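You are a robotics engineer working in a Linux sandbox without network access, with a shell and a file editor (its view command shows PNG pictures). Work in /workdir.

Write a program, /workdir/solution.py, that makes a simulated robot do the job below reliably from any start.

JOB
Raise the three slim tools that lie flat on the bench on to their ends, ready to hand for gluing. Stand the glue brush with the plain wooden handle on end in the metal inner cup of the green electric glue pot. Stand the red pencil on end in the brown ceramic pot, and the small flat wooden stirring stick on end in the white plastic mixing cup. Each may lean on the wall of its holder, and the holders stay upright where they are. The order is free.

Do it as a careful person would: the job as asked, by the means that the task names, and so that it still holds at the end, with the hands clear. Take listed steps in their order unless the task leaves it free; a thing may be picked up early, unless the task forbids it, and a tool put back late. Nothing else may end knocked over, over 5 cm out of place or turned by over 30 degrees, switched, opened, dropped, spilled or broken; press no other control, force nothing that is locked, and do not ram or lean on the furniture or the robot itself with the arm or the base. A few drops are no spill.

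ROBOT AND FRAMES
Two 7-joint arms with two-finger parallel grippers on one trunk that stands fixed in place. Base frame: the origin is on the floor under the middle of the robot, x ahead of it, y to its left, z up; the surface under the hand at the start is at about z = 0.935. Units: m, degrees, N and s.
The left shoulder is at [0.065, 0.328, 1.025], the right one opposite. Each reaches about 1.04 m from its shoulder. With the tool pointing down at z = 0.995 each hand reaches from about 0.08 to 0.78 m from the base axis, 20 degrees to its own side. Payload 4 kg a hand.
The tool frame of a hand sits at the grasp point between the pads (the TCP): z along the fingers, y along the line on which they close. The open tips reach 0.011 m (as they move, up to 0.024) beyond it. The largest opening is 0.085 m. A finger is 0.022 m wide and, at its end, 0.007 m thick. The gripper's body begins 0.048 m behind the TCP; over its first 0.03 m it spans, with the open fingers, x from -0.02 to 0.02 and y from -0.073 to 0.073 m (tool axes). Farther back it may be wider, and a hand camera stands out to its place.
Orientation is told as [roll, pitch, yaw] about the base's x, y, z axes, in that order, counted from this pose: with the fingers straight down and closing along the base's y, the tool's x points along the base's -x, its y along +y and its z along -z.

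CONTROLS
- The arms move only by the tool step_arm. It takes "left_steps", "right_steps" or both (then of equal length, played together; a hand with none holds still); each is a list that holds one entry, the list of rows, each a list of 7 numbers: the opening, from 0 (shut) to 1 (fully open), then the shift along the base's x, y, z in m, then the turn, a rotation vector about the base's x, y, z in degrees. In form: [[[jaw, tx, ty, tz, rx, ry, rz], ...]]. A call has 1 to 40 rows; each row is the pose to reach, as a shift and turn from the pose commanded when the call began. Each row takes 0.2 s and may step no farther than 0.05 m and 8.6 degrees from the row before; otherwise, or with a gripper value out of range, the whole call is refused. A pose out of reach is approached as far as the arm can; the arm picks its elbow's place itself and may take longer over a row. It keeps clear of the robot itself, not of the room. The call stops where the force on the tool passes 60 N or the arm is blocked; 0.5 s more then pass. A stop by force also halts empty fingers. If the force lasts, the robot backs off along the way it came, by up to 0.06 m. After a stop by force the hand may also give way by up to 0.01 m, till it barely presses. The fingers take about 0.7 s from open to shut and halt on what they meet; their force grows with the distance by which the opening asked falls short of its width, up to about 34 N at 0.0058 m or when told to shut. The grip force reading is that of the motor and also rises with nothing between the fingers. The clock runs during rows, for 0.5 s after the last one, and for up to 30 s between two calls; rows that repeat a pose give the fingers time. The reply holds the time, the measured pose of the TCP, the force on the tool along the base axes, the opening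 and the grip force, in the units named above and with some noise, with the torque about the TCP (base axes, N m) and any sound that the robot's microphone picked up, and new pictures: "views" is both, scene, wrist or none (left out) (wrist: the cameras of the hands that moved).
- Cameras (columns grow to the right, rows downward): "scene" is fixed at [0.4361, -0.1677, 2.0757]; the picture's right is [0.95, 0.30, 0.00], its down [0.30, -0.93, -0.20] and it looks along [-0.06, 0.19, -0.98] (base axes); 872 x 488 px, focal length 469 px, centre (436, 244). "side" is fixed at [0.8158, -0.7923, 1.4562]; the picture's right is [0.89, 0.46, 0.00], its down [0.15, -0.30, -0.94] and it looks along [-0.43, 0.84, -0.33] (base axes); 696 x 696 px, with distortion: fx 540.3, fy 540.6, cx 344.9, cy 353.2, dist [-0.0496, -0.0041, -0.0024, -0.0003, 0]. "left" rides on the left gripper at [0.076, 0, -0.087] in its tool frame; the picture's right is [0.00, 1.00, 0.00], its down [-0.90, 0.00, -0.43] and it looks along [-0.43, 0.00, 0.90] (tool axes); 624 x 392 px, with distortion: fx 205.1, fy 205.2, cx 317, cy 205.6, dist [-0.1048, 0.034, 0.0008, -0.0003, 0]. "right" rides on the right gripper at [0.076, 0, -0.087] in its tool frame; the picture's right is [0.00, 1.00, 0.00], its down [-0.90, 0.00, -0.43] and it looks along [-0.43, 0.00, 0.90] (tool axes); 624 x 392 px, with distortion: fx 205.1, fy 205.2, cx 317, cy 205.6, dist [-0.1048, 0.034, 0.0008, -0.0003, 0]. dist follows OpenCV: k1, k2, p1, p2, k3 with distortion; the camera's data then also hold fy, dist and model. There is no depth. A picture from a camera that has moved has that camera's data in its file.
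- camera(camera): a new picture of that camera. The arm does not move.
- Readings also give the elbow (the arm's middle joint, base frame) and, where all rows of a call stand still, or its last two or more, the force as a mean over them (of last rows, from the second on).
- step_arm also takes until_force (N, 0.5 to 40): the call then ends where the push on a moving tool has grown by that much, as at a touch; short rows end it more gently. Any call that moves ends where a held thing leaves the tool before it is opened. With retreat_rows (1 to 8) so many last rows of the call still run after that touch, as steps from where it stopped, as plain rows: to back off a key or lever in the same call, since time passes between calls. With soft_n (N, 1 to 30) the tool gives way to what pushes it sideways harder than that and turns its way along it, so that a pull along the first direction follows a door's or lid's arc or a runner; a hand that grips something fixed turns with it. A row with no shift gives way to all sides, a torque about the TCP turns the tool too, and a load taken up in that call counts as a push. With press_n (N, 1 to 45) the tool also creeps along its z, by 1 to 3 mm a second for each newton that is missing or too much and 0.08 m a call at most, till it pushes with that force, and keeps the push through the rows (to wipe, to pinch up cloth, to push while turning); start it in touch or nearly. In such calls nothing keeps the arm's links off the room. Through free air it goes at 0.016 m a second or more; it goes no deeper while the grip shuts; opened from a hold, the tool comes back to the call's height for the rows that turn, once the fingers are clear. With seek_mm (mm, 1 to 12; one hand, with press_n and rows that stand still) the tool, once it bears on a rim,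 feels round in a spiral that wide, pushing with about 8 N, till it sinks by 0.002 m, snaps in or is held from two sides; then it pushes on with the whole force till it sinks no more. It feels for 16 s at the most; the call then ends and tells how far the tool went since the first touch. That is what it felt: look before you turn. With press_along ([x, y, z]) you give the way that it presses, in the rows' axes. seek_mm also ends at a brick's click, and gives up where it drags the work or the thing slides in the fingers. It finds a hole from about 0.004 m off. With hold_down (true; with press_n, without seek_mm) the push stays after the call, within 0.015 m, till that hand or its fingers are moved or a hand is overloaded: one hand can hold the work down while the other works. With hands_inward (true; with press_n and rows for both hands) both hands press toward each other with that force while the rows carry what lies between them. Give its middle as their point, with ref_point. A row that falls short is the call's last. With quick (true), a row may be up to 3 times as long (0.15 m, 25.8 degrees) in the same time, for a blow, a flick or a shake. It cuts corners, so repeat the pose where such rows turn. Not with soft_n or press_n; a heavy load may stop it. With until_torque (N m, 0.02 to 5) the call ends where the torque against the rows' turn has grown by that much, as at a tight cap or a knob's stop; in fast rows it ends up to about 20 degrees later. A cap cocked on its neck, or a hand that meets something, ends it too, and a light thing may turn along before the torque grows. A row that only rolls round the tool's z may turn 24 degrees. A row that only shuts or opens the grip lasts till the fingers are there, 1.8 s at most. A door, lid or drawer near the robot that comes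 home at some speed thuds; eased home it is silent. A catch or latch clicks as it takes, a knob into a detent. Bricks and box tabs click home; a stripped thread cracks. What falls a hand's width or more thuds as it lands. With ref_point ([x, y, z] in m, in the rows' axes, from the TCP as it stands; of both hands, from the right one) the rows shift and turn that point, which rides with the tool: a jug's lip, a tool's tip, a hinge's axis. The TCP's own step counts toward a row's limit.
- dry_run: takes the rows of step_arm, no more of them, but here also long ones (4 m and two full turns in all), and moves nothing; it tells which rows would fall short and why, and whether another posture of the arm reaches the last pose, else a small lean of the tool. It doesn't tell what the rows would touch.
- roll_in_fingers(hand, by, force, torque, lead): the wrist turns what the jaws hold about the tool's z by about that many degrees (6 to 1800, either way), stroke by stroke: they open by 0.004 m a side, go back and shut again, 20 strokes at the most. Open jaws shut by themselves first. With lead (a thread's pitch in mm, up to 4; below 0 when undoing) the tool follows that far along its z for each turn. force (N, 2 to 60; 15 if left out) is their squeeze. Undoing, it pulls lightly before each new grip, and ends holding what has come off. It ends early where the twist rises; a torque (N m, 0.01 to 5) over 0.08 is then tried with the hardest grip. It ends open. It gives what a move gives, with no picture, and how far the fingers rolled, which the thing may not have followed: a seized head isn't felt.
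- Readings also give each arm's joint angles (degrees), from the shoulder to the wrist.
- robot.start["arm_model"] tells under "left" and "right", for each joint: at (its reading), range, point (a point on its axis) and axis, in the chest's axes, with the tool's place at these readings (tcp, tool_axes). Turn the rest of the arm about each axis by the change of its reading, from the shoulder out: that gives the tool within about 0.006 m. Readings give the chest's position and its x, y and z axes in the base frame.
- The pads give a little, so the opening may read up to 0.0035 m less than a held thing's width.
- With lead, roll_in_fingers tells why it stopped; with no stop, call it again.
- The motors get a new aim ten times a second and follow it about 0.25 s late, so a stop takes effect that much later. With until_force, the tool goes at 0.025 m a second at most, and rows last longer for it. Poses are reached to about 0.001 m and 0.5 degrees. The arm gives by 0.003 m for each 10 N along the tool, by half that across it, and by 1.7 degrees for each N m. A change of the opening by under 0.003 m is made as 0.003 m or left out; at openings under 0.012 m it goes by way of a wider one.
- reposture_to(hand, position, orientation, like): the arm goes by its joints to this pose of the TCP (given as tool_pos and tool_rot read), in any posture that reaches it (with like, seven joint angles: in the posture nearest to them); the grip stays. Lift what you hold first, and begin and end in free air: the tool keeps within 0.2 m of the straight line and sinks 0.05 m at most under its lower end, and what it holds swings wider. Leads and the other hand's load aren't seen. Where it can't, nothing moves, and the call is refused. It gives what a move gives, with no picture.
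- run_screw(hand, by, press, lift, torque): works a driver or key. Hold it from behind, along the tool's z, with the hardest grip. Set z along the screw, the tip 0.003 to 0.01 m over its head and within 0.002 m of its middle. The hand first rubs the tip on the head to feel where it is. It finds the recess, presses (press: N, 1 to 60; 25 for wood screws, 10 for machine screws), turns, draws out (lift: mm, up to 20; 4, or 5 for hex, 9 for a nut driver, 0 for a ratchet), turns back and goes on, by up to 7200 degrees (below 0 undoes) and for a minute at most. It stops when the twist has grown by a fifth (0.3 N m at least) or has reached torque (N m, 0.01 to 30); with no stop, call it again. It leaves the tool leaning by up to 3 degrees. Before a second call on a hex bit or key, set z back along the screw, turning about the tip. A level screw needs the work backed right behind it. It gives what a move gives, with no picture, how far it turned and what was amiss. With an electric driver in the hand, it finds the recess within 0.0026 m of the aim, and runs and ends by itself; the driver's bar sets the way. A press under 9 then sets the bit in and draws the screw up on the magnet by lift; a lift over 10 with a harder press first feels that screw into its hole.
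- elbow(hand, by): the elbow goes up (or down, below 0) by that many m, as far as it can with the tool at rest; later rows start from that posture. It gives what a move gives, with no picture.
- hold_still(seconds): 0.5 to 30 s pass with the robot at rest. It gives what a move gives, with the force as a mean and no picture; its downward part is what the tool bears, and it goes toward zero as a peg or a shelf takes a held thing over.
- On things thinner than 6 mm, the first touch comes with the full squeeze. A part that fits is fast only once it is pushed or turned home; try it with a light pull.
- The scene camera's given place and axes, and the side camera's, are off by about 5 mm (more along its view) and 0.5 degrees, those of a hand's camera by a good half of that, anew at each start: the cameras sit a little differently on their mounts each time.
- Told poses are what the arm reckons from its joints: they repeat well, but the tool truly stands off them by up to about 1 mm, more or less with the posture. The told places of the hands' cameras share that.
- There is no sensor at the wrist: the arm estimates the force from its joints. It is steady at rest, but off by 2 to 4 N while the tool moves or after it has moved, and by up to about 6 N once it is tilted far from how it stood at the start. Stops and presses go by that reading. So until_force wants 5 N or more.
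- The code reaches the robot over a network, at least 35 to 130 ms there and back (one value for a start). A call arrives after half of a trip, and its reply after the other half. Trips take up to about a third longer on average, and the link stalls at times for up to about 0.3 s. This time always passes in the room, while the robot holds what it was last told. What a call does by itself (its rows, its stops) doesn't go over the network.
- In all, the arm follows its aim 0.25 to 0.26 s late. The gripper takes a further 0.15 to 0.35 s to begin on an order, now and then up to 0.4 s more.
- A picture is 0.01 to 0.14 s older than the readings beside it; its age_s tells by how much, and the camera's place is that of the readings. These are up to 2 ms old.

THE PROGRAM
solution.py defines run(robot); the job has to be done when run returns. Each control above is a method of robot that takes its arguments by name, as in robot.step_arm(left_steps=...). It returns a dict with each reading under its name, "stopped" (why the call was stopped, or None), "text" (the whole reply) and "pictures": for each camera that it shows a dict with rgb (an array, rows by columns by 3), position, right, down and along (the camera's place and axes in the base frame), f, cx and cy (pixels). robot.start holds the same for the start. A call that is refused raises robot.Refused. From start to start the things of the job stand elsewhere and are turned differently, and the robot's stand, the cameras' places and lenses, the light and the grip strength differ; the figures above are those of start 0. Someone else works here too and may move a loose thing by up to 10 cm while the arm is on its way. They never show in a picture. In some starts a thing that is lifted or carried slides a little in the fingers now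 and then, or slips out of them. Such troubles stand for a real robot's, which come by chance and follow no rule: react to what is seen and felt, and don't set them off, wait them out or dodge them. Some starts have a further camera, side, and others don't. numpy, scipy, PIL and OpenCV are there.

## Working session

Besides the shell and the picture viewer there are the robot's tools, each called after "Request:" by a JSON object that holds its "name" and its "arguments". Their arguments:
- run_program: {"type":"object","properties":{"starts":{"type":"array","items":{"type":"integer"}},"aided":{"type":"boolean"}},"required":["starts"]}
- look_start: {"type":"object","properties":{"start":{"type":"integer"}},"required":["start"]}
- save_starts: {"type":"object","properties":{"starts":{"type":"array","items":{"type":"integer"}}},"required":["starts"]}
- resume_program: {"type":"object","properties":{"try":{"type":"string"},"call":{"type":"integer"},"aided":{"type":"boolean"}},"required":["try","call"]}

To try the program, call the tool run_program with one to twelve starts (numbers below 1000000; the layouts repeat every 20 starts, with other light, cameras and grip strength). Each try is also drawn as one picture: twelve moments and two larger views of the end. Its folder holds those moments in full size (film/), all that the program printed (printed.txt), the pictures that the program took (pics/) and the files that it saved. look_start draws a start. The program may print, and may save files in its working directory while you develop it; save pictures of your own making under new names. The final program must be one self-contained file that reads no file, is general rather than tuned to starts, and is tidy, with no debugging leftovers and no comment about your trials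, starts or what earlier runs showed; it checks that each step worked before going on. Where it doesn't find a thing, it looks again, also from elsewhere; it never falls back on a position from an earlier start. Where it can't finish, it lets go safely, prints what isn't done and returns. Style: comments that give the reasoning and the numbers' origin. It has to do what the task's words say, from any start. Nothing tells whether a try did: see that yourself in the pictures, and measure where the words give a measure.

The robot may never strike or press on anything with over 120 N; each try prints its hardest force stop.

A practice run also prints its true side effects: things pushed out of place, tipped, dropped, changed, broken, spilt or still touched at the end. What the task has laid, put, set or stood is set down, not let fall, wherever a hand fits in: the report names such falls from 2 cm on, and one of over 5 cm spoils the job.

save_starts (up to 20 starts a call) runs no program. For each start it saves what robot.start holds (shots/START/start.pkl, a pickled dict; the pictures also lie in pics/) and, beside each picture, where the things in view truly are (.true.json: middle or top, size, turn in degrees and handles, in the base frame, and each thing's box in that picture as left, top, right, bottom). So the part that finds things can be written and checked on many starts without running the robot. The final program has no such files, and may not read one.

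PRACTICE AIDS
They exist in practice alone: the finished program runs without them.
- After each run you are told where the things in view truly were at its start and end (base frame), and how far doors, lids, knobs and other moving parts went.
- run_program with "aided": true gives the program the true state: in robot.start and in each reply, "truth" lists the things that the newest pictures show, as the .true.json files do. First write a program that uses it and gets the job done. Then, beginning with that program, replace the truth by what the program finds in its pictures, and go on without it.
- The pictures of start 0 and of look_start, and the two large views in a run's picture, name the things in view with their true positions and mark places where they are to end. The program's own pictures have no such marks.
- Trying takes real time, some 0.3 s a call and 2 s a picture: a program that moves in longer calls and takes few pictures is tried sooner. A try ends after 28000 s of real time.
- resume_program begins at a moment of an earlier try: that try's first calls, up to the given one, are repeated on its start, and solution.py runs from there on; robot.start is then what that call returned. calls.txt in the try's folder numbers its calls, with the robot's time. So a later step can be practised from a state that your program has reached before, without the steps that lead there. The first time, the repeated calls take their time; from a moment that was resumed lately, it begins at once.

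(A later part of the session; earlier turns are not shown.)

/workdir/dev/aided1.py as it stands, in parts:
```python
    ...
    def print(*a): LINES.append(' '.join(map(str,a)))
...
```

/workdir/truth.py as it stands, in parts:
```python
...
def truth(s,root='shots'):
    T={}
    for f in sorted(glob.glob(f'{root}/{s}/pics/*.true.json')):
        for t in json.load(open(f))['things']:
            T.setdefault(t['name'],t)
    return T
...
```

```bash
cd /workdir; cat dev/p2_see.py; cat dev/spy.py; cat dev/t_why.py; cat dev/t_plan3.py
```

```text
# ---------------------------------------------------------------------------------------------
# Seeing
# ---------------------------------------------------------------------------------------------
class View:
    """A picture that can be read at points in space. Its three channels are logarithms, so their
    differences between neighbouring places depend on neither exposure nor colour cast."""

    def __init__(self, picture, opening=None):
        self.position = np.array(picture["position"], np.float32)
        self.axes = np.array([picture["right"], picture["down"], picture["along"]], np.float32)
        self.focal = picture["f"], picture.get("fy", picture["f"])
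        self.centre = picture["cx"], picture["cy"]
        self.lens = picture.get("dist", [0.0] * 5)
        r, g, b = np.moveaxis(np.log(picture["rgb"].astype(np.float32) + 8), -1, 0)
        self.channels = np.dstack([(r + g + b) / 3, r - g, g - b])      # bright, red, yellow
        if opening is not None:
            self.hide_fingers(opening)

    def pixels(self, points):
        """The columns and rows at which points show."""
        local = (points.astype(np.float32) - self.position) @ self.axes.T
        depth = np.maximum(local[..., 2], 1e-3)
        x, y = local[..., 0] / depth, local[..., 1] / depth
        k1, k2, p1, p2, k3 = self.lens
        r = np.minimum(x * x + y * y, 4.5)      # beyond the corners the polynomial may fold back
        gain = 1 + r * (k1 + r * (k2 + r * k3)) + 2 * (p1 * y + p2 * x) * (r < 4.5)
        return (self.centre[0] + self.focal[0] * (x * gain + p2 * r),
                self.centre[1] + self.focal[1] * (y * gain + p1 * r))

    def hide_fingers(self, opening):
        """Blanks the hand's own fingers and palm. Their outline is measured in a hand's picture,
        in focal lengths from its centre; the fingers part by 4.5 of these for each m of opening."""
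        rows, columns = np.indices(self.channels.shape[:2])
        aside = np.abs(columns - self.centre[0]) / self.focal[0] - 4.5 * opening
        down = (rows - self.centre[1]) / self.focal[1]
        edge = np.interp(aside, [0.11, 0.20, 0.37, 1.05], [0.10, 0.33, 0.35, 0.92])
        self.channels[((aside > -0.015) & (down > edge)) | (down > 0.72)] = np.nan

    def hide(self, tool, rod):
        """Blanks a tool that is in the way, with a few pixels to spare."""
        mask = np.zeros(self.channels.shape[:2], np.uint8)
        for point in along_rod(rod, tool.length, 80):
            size = 2.5 + self.focal[0] * tool.width / 2 / (self.axes[2] @ (point - self.position))
            cv2.circle(mask, np.int32(np.round(self.pixels(point))).tolist(), round(size), 1, -1)
        self.channels[mask > 0] = np.nan
        return self

    def at(self, points):
        """The channels at a grid of points (rows, columns, 3); nan where they aren't in view."""
        columns, rows = self.pixels(points)
        return cv2.remap(self.channels, np.float32(columns), np.float32(rows), cv2.INTER_LINEAR,
                         borderValue=(np.nan,) * 3)

    def bench_colour(self, centre):
        """The bench's channels about this point: of what is there, it is the brighter half."""
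        span = np.linspace(-0.12, 0.12, 25)
        colours = self.at(level_grid(centre, 0.0, span, span)).reshape(-1, 3)
        colours = colours[~np.isnan(colours[:, 0])]
        if not len(colours):
            return np.zeros(3, np.float32)
        return np.median(colours[colours[:, 0] >= np.median(colours[:, 0])], 0)

    def error(self, point):
        """How far off a place at a known height may be: the camera's place and aim are off by
        about 1.5 % of its distance, and a slanting view draws that out over the bench."""
        sight = self.position - point
        return 0.015 * norm(sight) / max(unit(sight)[2], 0.1) ** 2

    def grain(self, point):
        """The size of a pixel at this point."""
        return norm(point - self.position) / self.focal[0]


UNSEEN = 0.3                    # what a hidden piece counts in a match that runs from 0 to 1
SOFT = (0.22, 0.08, 0.10)       # so far off a part's colours, it counts nothing
BENCH_SPREAD = (0.8, 0.15, 0.18)    # so far the bench's own channels vary, with shadows
DISTINCT = np.float32([0.25, 0.10, 0.10])   # channels so far apart are surely of different things
# An upright tool is at least so much redder than a picture's median; the pot's thermometer isn't.
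REDDER = {BRUSH: 0.03, STICK: -0.03, PENCIL: 0.25}


def contrast(channels, others):
    """1 and more where two colours are surely of different things."""
    return norm((channels - others) / DISTINCT, axis=-1)


def level_grid(centre, angle, along, across):
    return (np.float32(centre + along[:, None] * heading(angle))[:, None]
            + np.float32(across[:, None] * heading(angle + 90)))


def peak(score, places):
    """The best score, and the middle of the places around it that score all but as well."""
    weight = np.maximum(0, score - score.max() + 0.02)
    regions = ndimage.label(weight > 0, np.ones((3,) * score.ndim))[0]
    top = regions == regions.flat[score.argmax()]
    return score.max(), weight[top] @ places[top] / weight[top].sum()


def match_rim(view, holder, near, reach, step, possible):
    """The score and the place [x, y] of the best match for the holder's rim about near."""
    centre = np.array([*near, holder.rim])
    gap = max(holder.gap, 1.3 * view.grain(centre))
    radii = holder.radius + np.array([-0.55 * holder.radius, -gap, 0, gap])
    margin, count = int(radii[-1] / step) + 2, round(reach / step)
    span = np.arange(-count - margin, count + margin + 1) * step
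    grid = level_grid(centre, 0.0, span, span)
    flat = view.at(grid)
    mixes = [(cue, flat @ np.float32(cue.mix) / cue.contrast) for cue in holder.cues]
    total, seen, directions = 0, 0, heading(np.arange(0, 360, 10.0))[:, :2]
    for direction in directions:
        rings = [np.s_[i:i + 2 * count + 1, j:j + 2 * count + 1]
                 for i, j in margin + np.int32(np.round(radii[:, None] * direction / step))]
        fits = [mix[rings[cue.ring]] - mix[rings[cue.other]] for cue, mix in mixes]
        shown = ~np.isnan(fits[0])
        total = total + np.where(shown, np.clip(np.fmin.reduce(fits), -0.3, 1), 0)
        seen = seen + shown
    score = total / np.maximum(seen, 0.65 * len(directions))     # a part of the rim may be hidden
    places = grid[margin:-margin, margin:-margin, :2]
    return peak(score * possible(places), places)


def has_green_housing(view, place):
    """Tells the glue pot from other metal rings. A seventh to a half of the way round its housing
    shows, and is greener than anything else about."""
    ring = np.array([*place, POT.rim - 0.06]) + 0.075 * heading(np.arange(0, 360, 10.0))
    return np.mean(view.at(ring[None])[..., 1] < -0.05) > 0.08


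def part_fits(flat, bench, tool, step, gap):
    """For a strip of picture whose columns run along the tool: how well each spot, held against
    its two sides, looks like each of the tool's parts. The outermost columns are used up."""
    flank = round((tool.width / 2 + gap) / step)
    core = np.ones(2 * round(0.25 * tool.width / step) + 1, np.float32)
    smooth = np.float32([0.25, 0.5, 0.25])
    middle = np.stack(cv2.split(cv2.sepFilter2D(flat, -1, core / len(core), smooth)))
    sides = np.stack(cv2.split(cv2.sepFilter2D(flat, -1, smooth, smooth)))
    if tool is PENCIL:          # a glint may whiten its top facet, but not those beside it
        across = np.ones((1, 2 * round(0.003 / step) + 1), np.uint8)
        middle[1] = cv2.dilate(np.nan_to_num(flat[..., 1]), across)
    # A tool may overhang the bench's edge. Where something else is beside it, the bench stands in.
    bench = bench[:, None, None]
    foreign = (np.abs(sides - bench) > np.float32(BENCH_SPREAD)[:, None, None]).any(0)
    sides = np.where(foreign, bench, sides)
    left, right = (middle - np.roll(sides, shift, 2) for shift in (flank, -flank))
    for difference in (left, right):
        difference[0] += 2.5 * difference[2]    # knots and shade darken wood, but make it yellower
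    least, most = np.minimum(left, right), np.maximum(left, right)
    most[0] = least[0]          # one side may lie in the tool's shadow
    # With the bench on one side only, a bright strip may be no more than the edge itself.
    trust = 1 - np.float32(0.4) * (np.roll(foreign, flank, 1) ^ np.roll(foreign, -flank, 1))
    for part in tool.parts:
        low, high, soft = np.float32([part.low, part.high, SOFT])[..., None, None]
        fit = trust * np.clip(1 - (np.maximum(low - least, most - high) / soft).max(0), 0, 1)
        yield part, np.where(np.isnan(fit), np.float32(UNSEEN), fit)


def match_rod(view, tool, near, reach, angles, step, possible):
    """The score and [x, y of the middle, angle from foot to top] of the lying tool's best match."""
    centre = np.array([*near, BENCH + 0.7 * tool.thick])
    gap, pace = max(0.003, 1.3 * view.grain(centre)), 2 * step      # pace: along the tool
    half, beyond = round(tool.length / 2 / pace), round(0.016 / pace)
    count, margin = round(reach / pace), round((tool.width / 2 + gap) / step)
    along = np.arange(-count - half - beyond, count + half + beyond + 1) * pace
    across = np.arange(-2 * count - margin, 2 * count + margin + 1) * step
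    bench, scores, places = view.bench_colour(centre), [], []
    for angle in angles:
        grid, score = level_grid(centre, angle, along, across), 0
        for part, fit in part_fits(view.at(grid), bench, tool, step, gap):
            first = beyond + round(2 * half * part.begin / tool.length)
            last = beyond + round(2 * half * part.end / tool.length)
            # What runs on beyond a part's end is something longer, like a piano key.
            windows = (first, last, 1), (first - beyond, first, -0.2), (last, last + beyond, -0.2)
            sums = np.cumsum(fit[:, margin:-margin], 0)
            for a, b, weight in windows:
                mean = (sums[b:][:2 * count + 1] - sums[a:][:2 * count + 1]) / (b - a)
                score = score + part.share * weight * mean
        place = grid[half + beyond:-half - beyond, margin:-margin]
        place[..., 2] = angle
        scores.append(score * possible(place[..., :2]))
        places.append(place)
    return peak(np.array(scores), np.array(places))


def match(view, thing, near, reach, possible):
    """Searches the square about near coarsely, and then the best place in it finely."""
    if isinstance(thing, Holder):
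        place = match_rim(view, thing, near, reach, 0.002, possible)[1]
        score, place = match_rim(view, thing, place, 0.004, 0.0005, possible)
        return score * (thing is not POT or has_green_housing(view, place)), place
    angles = np.arange(0, 360 if thing is BRUSH else 180, 4.0)
    place = match_rod(view, thing, near, reach, angles, 0.0025, possible)[1]
    angles = place[2] + np.arange(-4, 4.1, 0.5)
    return match_rod(view, thing, place[:2], 0.012, angles, 0.0007, possible)


def match_standing(view, tool, centre):
    """For each way in which the tool can lean in its holder: how well the picture shows it so.
    An upright tool is lit from the side and seen against anything, so all that is asked is a
    strip of its width and of one colour, wood's or lacquer's, that differs from both its sides."""
    holder = tool.holder
    inner = holder.radius - tool.width / 2
    ring = heading(np.arange(0, 360, 6.0))
    disc = np.array([[x, y, 0] for x, y in itertools.product(np.linspace(-1, 1, 15), repeat=2)
                     if np.hypot(x, y) <= 1])
    rest = np.repeat(np.array([*centre, holder.rim]) + inner * ring, len(disc), 0)
    foot = np.tile(np.array([*centre, holder.floor]) + inner * disc, (len(ring), 1))
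    axis = unit(rest - foot)
    # From the rim up to 0.025 short of the top, where a pencil's lacquer ends.
    steps = np.linspace(0.003, tool.length - 0.025 - norm(rest - foot, axis=1), 12).T
    points = rest[:, None] + steps[..., None] * axis[:, None]
    across = np.cross(axis, unit(rest - view.position))[:, None]
    side, scores = unit(across), []
    least_red = np.nanmedian(view.channels[..., 1]) + REDDER[tool]
    for error in (-0.003, 0.0, 0.003):      # of the camera's place
        middle, *flanks = (view.at(points + side * (error + k * (tool.width / 2 + 0.003)))
                           for k in (0, 1, -1))
        apart = np.minimum(*[contrast(middle, flank) for flank in flanks])
        drift = contrast(middle, middle[:, 5:6])
        fit = np.clip(np.minimum(apart, 2.5 - drift), 0, 1) * (middle[..., 1] > least_red)
        scores.append(np.nan_to_num(fit, nan=UNSEEN).mean(1))
    # Seen within 30 degrees of end-on, any speck would pass for the tool.
    return np.max(scores, 0) * (norm(across[:, 0], axis=1) > 0.5)


def match_held(view, tool, rods):
    """How well a hand's picture shows the tool in its fingers as each of the rods. The fingers
    keep it in the camera's own plane, so it runs up the middle of the picture whatever it does;
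    what tells is the rows at which its marks show."""
    above = cv2.blur(view.channels, (3, 1))[:int(view.centre[1])]       # the fingers end lower down
    columns = int(view.centre[0]) + np.arange(-10, 11)
    flank = round(view.focal[0] * (tool.width / 2 + 0.003) / 0.11)      # at its nearest, 0.11 away
    middle, score = above[:, columns], 0
    apart = np.minimum(*[contrast(middle, above[:, columns + k]) for k in (flank, -flank)])
    for mark in tool.marks:
        level = middle @ mark.change / np.dot(mark.change, mark.change)     # rises by 1 at the mark
        rise = ndimage.gaussian_filter(-level, (1.5, 1), order=(1, 0))
        fit = rise / (np.abs(rise) + 0.1)
        fit[0] = 0.4            # for a mark beyond the picture's top: half of a clear one
        if mark is tool.marks[0]:       # up to it there is a plain strip, and no farther
            plain = np.clip(np.minimum(apart, 3 * (0.8 - level + np.median(level[-60:], 0))), 0, 1)
            passed = np.maximum.accumulate(np.pad(fit[6:], ((0, 6), (0, 0)))[::-1])[::-1]
            fit += np.cumsum(plain[::-1] - 0.5, 0)[::-1] / 80 - 0.5 * passed
        rows = view.pixels(rods.foot + mark.at * rods.axis)[1]
        score = score + fit[np.clip(np.int32(np.round(rows)), 0, len(above) - 1)]
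    return score.max(-1)



# ---- development wrapper: logs only ----
_run=run
def run(robot):
    import pickle,time,traceback,sys
    np.set_printoptions(precision=3,suppress=True,linewidth=200)
    T={}; LOG=[]; HELD=[]; LINES=[]; st={'t':0.,'tool':None,'job':None}
    TN={POT:'glue pot liner',JAR:'brush jar',CUP:'mixing cup'}; NAMES=set(TN.values())|{t.name for t in TOOLS}
    def say(*a): LINES.append(f"{st['t']:6.1f} "+' '.join(map(str,a)))
    def upd(r):
        for t in r.get('truth') or []:
            if t['name'] in NAMES:
                o=T.get(t['name']); T[t['name']]=t
                if o and t['name'] in TN.values() and np.linalg.norm(np.subtract(o['centre'],t['centre']))>.004: say('!!HOLDER SHIFT',t['name'],o['centre'],t['centre'],t['tilt'])
                elif o and o['centre'][2]<.95 and t['centre'][2]<.95 and np.linalg.norm(np.subtract(o['centre'],t['centre']))>.008: say('!!TOOL SHIFT',t['name'],o['centre'],t['centre'],o['yaw'],t['yaw'])
    upd(robot.start)
    def chain():
        f=sys._getframe(2); out=[]
        while f:
            if f.f_code.co_name in Job.__dict__ and f.f_code.co_name not in('run','attempt'): out.append(f.f_code.co_name)
            f=f.f_back
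        return '/'.join(out[::-1])
    class R:
        start=robot.start; Refused=robot.Refused
        def __getattr__(s,n):
            def call(**k):
                try: r=getattr(robot,n)(**k)
                except robot.Refused as e: say('!!REFUSED',n,chain(),str(e)[:200]); raise
                st['t']=r.get('clock',st['t']); upd(r)
                if n=='dry_run' and 'short' in r['text']: say('!!DRY',chain(),r['text'][-170:])
                if n=='reposture_to': say(' reposture',chain(),k['hand'],np.round(k['like']).tolist())
                if n=='step_arm' and 'out of reach' in r['text']: say('!!REACH',chain(),[l for l in r['text'].split('\n') if 'out of reach' in l][0][-150:])
                if r.get('stopped'): say('!!STOP',chain(),r['stopped'][:110])
                if n=='camera':
                    c=k['camera']; h=[h for h in st['job'].hands if h.name==c]; h=h[0] if h else None
                    t=st['tool']; seen=[x['name'] for x in r.get('truth') or []]
                    LOG.append((chain(),t and t.name,h and h.name,h and h.pose,h and h.opening,r['pictures'][c],dict(T)))
                    st['n']=len(LOG)-1; HELD.append(st.get('held'))
                return r
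            return call
    def wrapf(name,post):
        f=getattr(Job,name)
        def g(self,*a,**k):
            st['job']=self
            if name=='attempt': st['tool']=a[0]; say('==',a[0].name)
            r=f(self,*a,**k); post(self,r,*a); return r
        setattr(Job,name,g)
    G=globals(); m0=G['match']; s0=G['match_standing']
    def m(view,thing,near,reach,*a,**k):
        s,p=m0(view,thing,near,reach,*a,**k); st.setdefault('M',[]).append((st.get('n'),thing.name,np.array(near),reach,s,p.copy())); x=T.get(TN.get(thing,thing.name)); e=''
        if x:
            d=np.linalg.norm(p[:2]-x['centre'][:2]); e=f'err {1000*d:.0f}'+(' !!FALSE' if d>.03 and s>=SURE[thing] else '')
        say('   match',st.get('n'),chain(),thing.name,f'{s:.2f}',p,e); return s,p
    def ms(view,tool,c):
        s=s0(view,tool,c); x=T.get(tool.name,{}); S=st.setdefault('S',[])
        if S and (S[-1][0]!=st.get('n')-1 or S[-1][1] is not tool): S.clear()
        S.append((st.get('n'),tool,s)); two=np.sort([a[2] for a in S],0)[-2].max() if len(S)>1 else -1
        say('   standing',st.get('n'),tool.name,f'{s.max():.2f} two {two:.2f}','true',x.get('tilt'),x.get('foot_top_z')); return s
    hs=Hand.has_sagged; tk=Hand.take
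    def rep(self,tool,tag):
        r=self.held; c=(np.array(T[tool.name]['centre'])-self.pose[:3])@axes_of(self.pose); e=r.foot+r.axis*tool.length/2
        d=np.linalg.norm((c-e)[::2]); say('   gauge',st.get('n'),chain(),f'slant {slant_of(r):.0f} (from {slant_of(self.pinched):.0f}) foot moved {1000*np.linalg.norm(r.foot-self.pinched.foot):.0f} bias {1000*self.bias:.0f} err',(1000*(e-c)).round(0),'!!GAUGE' if d>.011 else '',tag)
    def hs2(self,tool,view):
        r=hs(self,tool,view); rep(self,tool,'!!SAG' if r else ''); return r
    def tk2(self,tool,held): tk(self,tool,held); rep(self,tool,'')
    Hand.has_sagged=hs2; Hand.take=tk2
    G['print']=lambda *a:say('!!PRINT',*a)
    G['match']=m; G['match_standing']=ms
    def ph(s,p,t):
        h=pinch_pose(t,rod_at(t,s.places[t]),p[1])[1]; st['held']=h; st['nom']=(1000*(h.foot+h.axis*t.length/2)).round(1)
        say(' plan',t.name,p[0].name,tuple(p[1]),p[0].joints.round().tolist(),st.pop('pc',''))
    wrapf('attempt',lambda *a:0); wrapf('hover',ph)
    wrapf('fetch',lambda s,r,t:say(' fetched')); wrapf('stand',lambda s,r,*a:say(' stood',r))
    p0=Hand.play
    def play(self,poses,**k):
        r=p0(self,poses,**k)
        if not r and not self.stopped: say('!!SHORT',chain(),self.pose,poses[-1],self.joints)
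        return r
    Hand.play=play
    P0=G['plan_pick']
    def pp(hand,*a):
        r=P0(hand,*a); st.setdefault('pc',[]).append((hand.name,len(r),round(min([p.cost for p in r],default=-1),1))); return r
    G['plan_pick']=pp
    exec(EXPERIMENT,G,dict(say=say,T=T,st=st,robot=robot))
    t0=time.process_time()
    try: _run(R())
    except Exception: say('!!CRASH',traceback.format_exc())
    st['tool']=None; R().camera(camera='scene')
    say('END cpu',round(time.process_time()-t0),[(t.name,T[t.name]['tilt']) for t in TOOLS if t.name in T])
    pickle.dump([h and tuple(h) for h in HELD],open('held.pkl','wb')); pickle.dump(st['M'],open('matches.pkl','wb')); pickle.dump(LOG,open('log.pkl','wb')); open('lines.txt','w').write('\n'.join(LINES)+'\n')
import sys,time; sys.path.insert(0,'.')
from truth import *
src=open('dev/clean.py').read()
src=src.replace("    best = np.argsort(cost)[:200]\n","    best = np.argsort(cost)[:200]\n    print(hand.name,'pick costs',np.sort(cost)[[0,5,20,50]],(cost<REJECT).sum(),[(tuple(pinches[i[n]]),j[n],goal[n,3].round(),strain[n].round()) for n in best[:4]])\n")
src=src.replace("    ok = cost < REJECT\n","    ok = cost < REJECT\n    c0=cost.copy(); print('  carry joints',np.sort(cost)[[0,5,20]],ok.sum())\n")
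src=src.replace("    return cost.reshape(len(q), -1), np","    n=cost.argmin(); print('  carry total',np.sort(cost)[[0,5,20]],'best: joints',c0[n],'turn',turn[n],'hand gap',room.hand_gap(way[n][None],.014),room.hand_gap(last[n][None],.04),room.carry_cost(way[n][None],Rod(held.foot[n][None],held.axis[n][None]),tool))\n    return cost.reshape(len(q), -1), np")
exec(src)
np.set_printoptions(precision=3,suppress=True,linewidth=170,legacy='1.25')
TN={POT:'glue pot liner',JAR:'brush jar',CUP:'mixing cup'}
class R: pass
def one(s,t,p,lifted=()):
    r=R(); r.start=start(s); T=truth(s); J=Job(r)
    for h in J.hands:
        h.joints=h.arm.postures[2]; h.aim=h.pose=h.arm.pose(h.joints)
    for h,n in TN.items(): J.places[h]=np.array(T[n]['centre'][:2])
    for u in TOOLS: J.places[u]=np.array([*T[u.name]['centre'][:2],180. if u is BRUSH else T[u.name]['yaw']])
    for u in lifted: del J.places[u]; J.lifted.add(u)
    if p is not None: J.places[t]=np.array(p)
    room=J.room(t); rod=rod_at(t,J.places[t])
    for h in J.hands: print(' =>',min([p.cost for p in plan_pick(h,room,t,rod,J.places[t.holder],[0.02*UP])],default=None))
one(19,BRUSH,[0.379,0.199,161.15]); print(); one(15,BRUSH,[0.378,0.196,172.5]); print(); one(15,BRUSH,[0.378,0.196,172.5],[STICK,PENCIL]); print(); one(18,BRUSH,[0.438,0.147,159.98])
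import sys,time; sys.path.insert(0,'.')
from truth import *
exec(open('dev/clean.py').read())
from multiprocessing import Pool
np.set_printoptions(precision=3,suppress=True,linewidth=170)
TN={POT:'glue pot liner',JAR:'brush jar',CUP:'mixing cup'}
class R: pass
def one(a):
    s,seed=a; r=R(); r.start=start(s); T=truth(s); J=Job(r); out=[]; rng=np.random.default_rng(seed*100+s)
    for h in J.hands:
        h.joints=h.arm.postures[2]; h.aim=h.pose=h.arm.pose(h.joints)
    for h,n in TN.items(): J.places[h]=np.array(T[n]['centre'][:2])
    for t in TOOLS: J.places[t]=np.array([*T[t.name]['centre'][:2],180. if t is BRUSH else T[t.name]['yaw']])
    for t in TOOLS:
        while seed:
            p=J.places[t]+[*(rng.uniform(.03,.1)*heading(rng.uniform(0,360)))[:2],rng.uniform(-45,45)]
            if p[0]>J.places[POT][0]-.49 and J.room(t).gaps(along_rod(rod_at(t,p),t.length,20)).min()>.008: J.places[t]=p; break
        t0=time.time(); room=J.room(t); rod=rod_at(t,J.places[t])
        P=[sorted(plan_pick(h,room,t,rod,J.places[t.holder],[0.02*UP]),key=lambda p:p.cost)[:1] for h in J.hands]; P=sum(P,[])
        if not P: out.append(f'{s}/{seed} {t.name} NONE {J.places[t]} gap {room.gaps(along_rod(rod,t.length,20)).min():.3f} holders {J.places[CUP]} {J.places[JAR]} clutter {room.clutter:.2f}')
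        else:
            p=min(P,key=lambda p:p.cost)
            if p.cost>60: out.append(f'{s}/{seed} {t.name[:6]} {[(o.hand.name[0],round(float(o.cost),1)) for o in P]} {tuple(p.pinch)} {J.places[t]} holder {J.places[t.holder]} gap {room.hand_gap(p.pose[None,None],PICK_OPENING)} t {time.time()-t0:.1f}')
        del J.places[t]; J.lifted.add(t)
    return out
if __name__=='__main__':
    with Pool(2) as P:
        for o in P.imap(one,[(s,k) for k in map(int,sys.argv[1:]) for s in range(20)]):
            for l in o: print(l,flush=True)
```

```bash
cd /workdir; ls runs | tail -15; cat runs/020_start101/printed.txt; cat runs/020_start101/calls.txt | tail -60; cat dev/rep.sh; cat dev/show.py
```

```text
019_start55
019_start56
019_start57
019_start58
019_start59
020_start100
020_start101
020_start102
020_start103
020_start104
020_start105
020_start106
020_start107
020_start108
020_start109
Setback with the glue brush: no hand can reach it.
Setback with the glue brush: no hand can reach it.
Setback with the glue brush: no hand can reach it.
Setback with the stirring stick: the right hand didn't arrive (stopped in row 8 (right hand): the held thing left the tool; the commanded pose is now the measured one).
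Setback with the glue brush: no hand can reach it.
Setback with the glue brush: no hand can reach it.
Setback with the glue brush: no hand can reach it.
Setback with the glue brush: no hand can reach it.
Setback with the glue brush: no hand can reach it.
Setback with the glue brush: no hand can reach it.
Not done: the glue brush isn't seen standing in the glue pot.
103 219.4 s camera
104 221.9 s step_arm
105 222.0 s camera
106 222.1 s camera
107 224.7 s step_arm
108 224.8 s camera
109 224.9 s camera
110 230.2 s step_arm
111 231.7 s step_arm
112 231.8 s camera
113 234.0 s step_arm
114 235.7 s step_arm
115 235.8 s camera
116 239.0 s step_arm
117 239.1 s camera
118 242.1 s step_arm
119 246.2 s reposture_to
120 246.3 s camera
121 248.2 s step_arm
122 248.2 s camera
123 249.5 s camera
124 254.5 s step_arm
125 254.5 s camera
126 255.9 s step_arm
127 257.1 s step_arm
128 260.3 s step_arm
129 260.3 s camera
130 265.2 s step_arm
131 265.2 s camera
132 266.7 s step_arm
133 267.9 s step_arm
134 271.1 s step_arm
135 271.2 s camera
136 276.3 s step_arm
137 276.3 s camera
138 277.8 s step_arm
139 278.9 s step_arm
140 282.1 s step_arm
141 282.2 s camera
142 282.5 s camera
143 284.0 s camera
144 288.6 s step_arm
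145 288.7 s camera
146 290.1 s step_arm
147 291.3 s step_arm
148 294.5 s step_arm
149 294.5 s camera
150 299.4 s step_arm
151 299.5 s camera
152 300.9 s step_arm
153 302.0 s step_arm
154 305.2 s step_arm
155 305.3 s camera
156 309.9 s step_arm
157 309.9 s camera
158 311.4 s step_arm
159 312.6 s step_arm
160 315.8 s step_arm
161 315.8 s camera
162 316.1 s camera
#!/bin/bash
for d in runs/$1_start*; do echo "# $d"; grep -h '!!\|END' $d/lines.txt | sed 's/; the commanded pose.*//; s/stopped in row/row/' | cut -c1-${2:-150}; done
import sys,pickle,glob; sys.path.insert(0,'/workdir/dev')
from mont import *
# usage: show.py cols scale run:idx,idx ...
L=[]
for a in sys.argv[3:]:
    r,ix=a.split(':'); d=glob.glob('/workdir/runs/'+r.replace('_','_start'))[0]; LOG=pickle.load(open(d+'/log.pkl','rb'))
    for i in ix.split(','):
        im=LOG[int(i)][5]['rgb'][...,::-1].copy()
        if im.shape[1]!=624: im=cv2.resize(im,(624,349),interpolation=cv2.INTER_AREA)
        cv2.putText(im,f'{r}:{i} {LOG[int(i)][0]}',(4,14),0,.45,(0,255,0),1); L.append(im)
mont(L,'/workdir/pics/a.png',int(sys.argv[1]),float(sys.argv[2]))
```

```bash
cd /workdir; nproc; free -g | head -2; cp -r dev dev_bak_020; cat truth.py; cat dev/ed.py; cat dev/build.sh; python - <<'E'
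import sys; sys.path.insert(0,'.')
from truth import *
for s in range(20):
    T=truth(s)
    print(s,*[f"{n[:7]} {T[n]['centre'][0]:.3f},{T[n]['centre'][1]:.3f}"+(f" y{T[n]['yaw']:.0f}" if 'st' in n or 'penc' in n else '') for n in ('glue pot liner','mixing cup','brush jar','glue brush','stirring stick','pencil') if n in T],sep=' | ')
E
```

```text
2
               total        used        free      shared  buff/cache   available
Mem:               3           0           3           0           0           3
import json,glob,pickle,numpy as np
def truth(s,root='shots'):
    T={}
    for f in sorted(glob.glob(f'{root}/{s}/pics/*.true.json')):
        for t in json.load(open(f))['things']:
            T.setdefault(t['name'],t)
    return T
def start(s,root='shots'): return pickle.load(open(f'{root}/{s}/start.pkl','rb'))
def edit(f,*pairs):
    s=open(f).read()
    for a,b in pairs:
        assert s.count(a)==1,(s.count(a),a)
        s=s.replace(a,b)
    open(f,'w').write(s)
def between(f,a,b,new):
    s=open(f).read(); i=s.index(a); j=s.index(b,i) if b else len(s)
    open(f,'w').write(s[:i]+new+s[j:])
#!/bin/bash
cd /workdir
cat dev/p1_head.py dev/p2_see.py dev/p3_plan.py dev/p4_move.py dev/p5_job.py > dev/clean.py
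if [ "$1" = clean ]; then cp dev/clean.py solution.py; else
cat dev/clean.py dev/spy.py > solution.py; python3 -c "print('EXPERIMENT='+repr(open('$1').read() if '$1' else ''))" >> solution.py; fi
python3 -m py_compile solution.py && wc -l solution.py
0 | glue po 0.775,0.150 | mixing  0.439,0.020 | brush j 0.423,-0.325 | glue br 0.350,0.233 | stirrin 0.369,0.150 y-177 | pencil 0.393,-0.207 y33
1 | glue po 0.725,0.150 | mixing  0.266,0.103 | brush j 0.280,-0.206 | glue br 0.300,0.233 | stirrin 0.339,-0.058 y-154 | pencil 0.262,-0.362 y68
2 | glue po 0.675,0.200 | mixing  0.353,0.192 | brush j 0.353,0.040 | glue br 0.250,0.283 | stirrin 0.224,0.119 y107 | pencil 0.278,-0.037 y-1
3 | glue po 0.725,0.150 | mixing  0.402,0.127 | brush j 0.336,-0.133 | glue br 0.300,0.233 | stirrin 0.286,0.040 y-104 | pencil 0.412,-0.244 y9
4 | glue po 0.775,0.100 | mixing  0.466,-0.030 | brush j 0.436,-0.134 | glue br 0.350,0.183 | stirrin 0.321,0.075 y-68 | pencil 0.351,-0.245 y-134
5 | glue po 0.775,0.150 | mixing  0.438,0.138 | brush j 0.442,-0.259 | glue br 0.350,0.233 | stirrin 0.344,-0.119 y90 | pencil 0.413,-0.120 y-105
6 | glue po 0.775,0.100 | mixing  0.466,0.090 | brush j 0.322,-0.280 | glue br 0.350,0.183 | stirrin 0.347,0.067 y80 | pencil 0.419,-0.364 y-20
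7 | glue po 0.725,0.100 | mixing  0.374,0.088 | brush j 0.406,-0.157 | glue br 0.300,0.183 | stirrin 0.346,-0.022 y-10 | pencil 0.365,-0.295 y-76
8 | glue po 0.675,0.150 | mixing  0.368,0.302 | brush j 0.268,-0.295 | glue br 0.250,0.233 | stirrin 0.261,-0.032 y-35 | pencil 0.329,-0.383 y7
9 | glue po 0.775,0.100 | mixing  0.456,0.093 | brush j 0.453,-0.097 | glue br 0.350,0.183 | stirrin 0.391,0.224 y172 | pencil 0.489,-0.308 y82
10 | glue po 0.725,0.150 | mixing  0.414,0.141 | brush j 0.402,-0.216 | glue br 0.300,0.233 | stirrin 0.296,0.071 y49 | pencil 0.346,-0.062 y-13
11 | glue po 0.725,0.150 | mixing  0.412,0.129 | brush j 0.414,0.026 | glue br 0.300,0.233 | stirrin 0.262,0.007 y-102 | pencil 0.317,-0.260 y130
12 | glue po 0.775,0.150 | mixing  0.400,0.127 | brush j 0.501,-0.313 | glue br 0.350,0.233 | stirrin 0.341,-0.009 y-43 | pencil 0.392,-0.404 y24
13 | glue po 0.725,0.150 | mixing  0.410,0.032 | brush j 0.435,-0.174 | glue br 0.300,0.233 | stirrin 0.308,-0.010 y-101 | pencil 0.299,-0.219 y-171
14 | glue po 0.725,0.150 | mixing  0.426,0.001 | brush j 0.320,-0.178 | glue br 0.300,0.233 | stirrin 0.359,0.078 y88 | pencil 0.360,-0.254 y-173
15 | glue po 0.725,0.150 | mixing  0.387,0.120 | brush j 0.392,-0.214 | glue br 0.300,0.233 | stirrin 0.388,0.014 y-159 | pencil 0.262,-0.060 y81
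16 | glue po 0.675,0.150 | mixing  0.363,0.014 | brush j 0.382,-0.219 | glue br 0.250,0.233 | stirrin 0.239,-0.063 y-178 | pencil 0.260,-0.228 y73
17 | glue po 0.725,0.150 | mixing  0.366,0.003 | brush j 0.401,-0.142 | glue br 0.300,0.233 | stirrin 0.304,0.133 y40 | pencil 0.260,-0.361 y-96
18 | glue po 0.775,0.100 | mixing  0.483,-0.051 | brush j 0.463,-0.306 | glue br 0.350,0.183 | stirrin 0.333,0.085 y-148 | pencil 0.403,-0.159 y-162
19 | glue po 0.775,0.150 | mixing  0.429,0.089 | brush j 0.479,-0.219 | glue br 0.350,0.233 | stirrin 0.450,-0.080 y-80 | pencil 0.448,-0.353 y124
```

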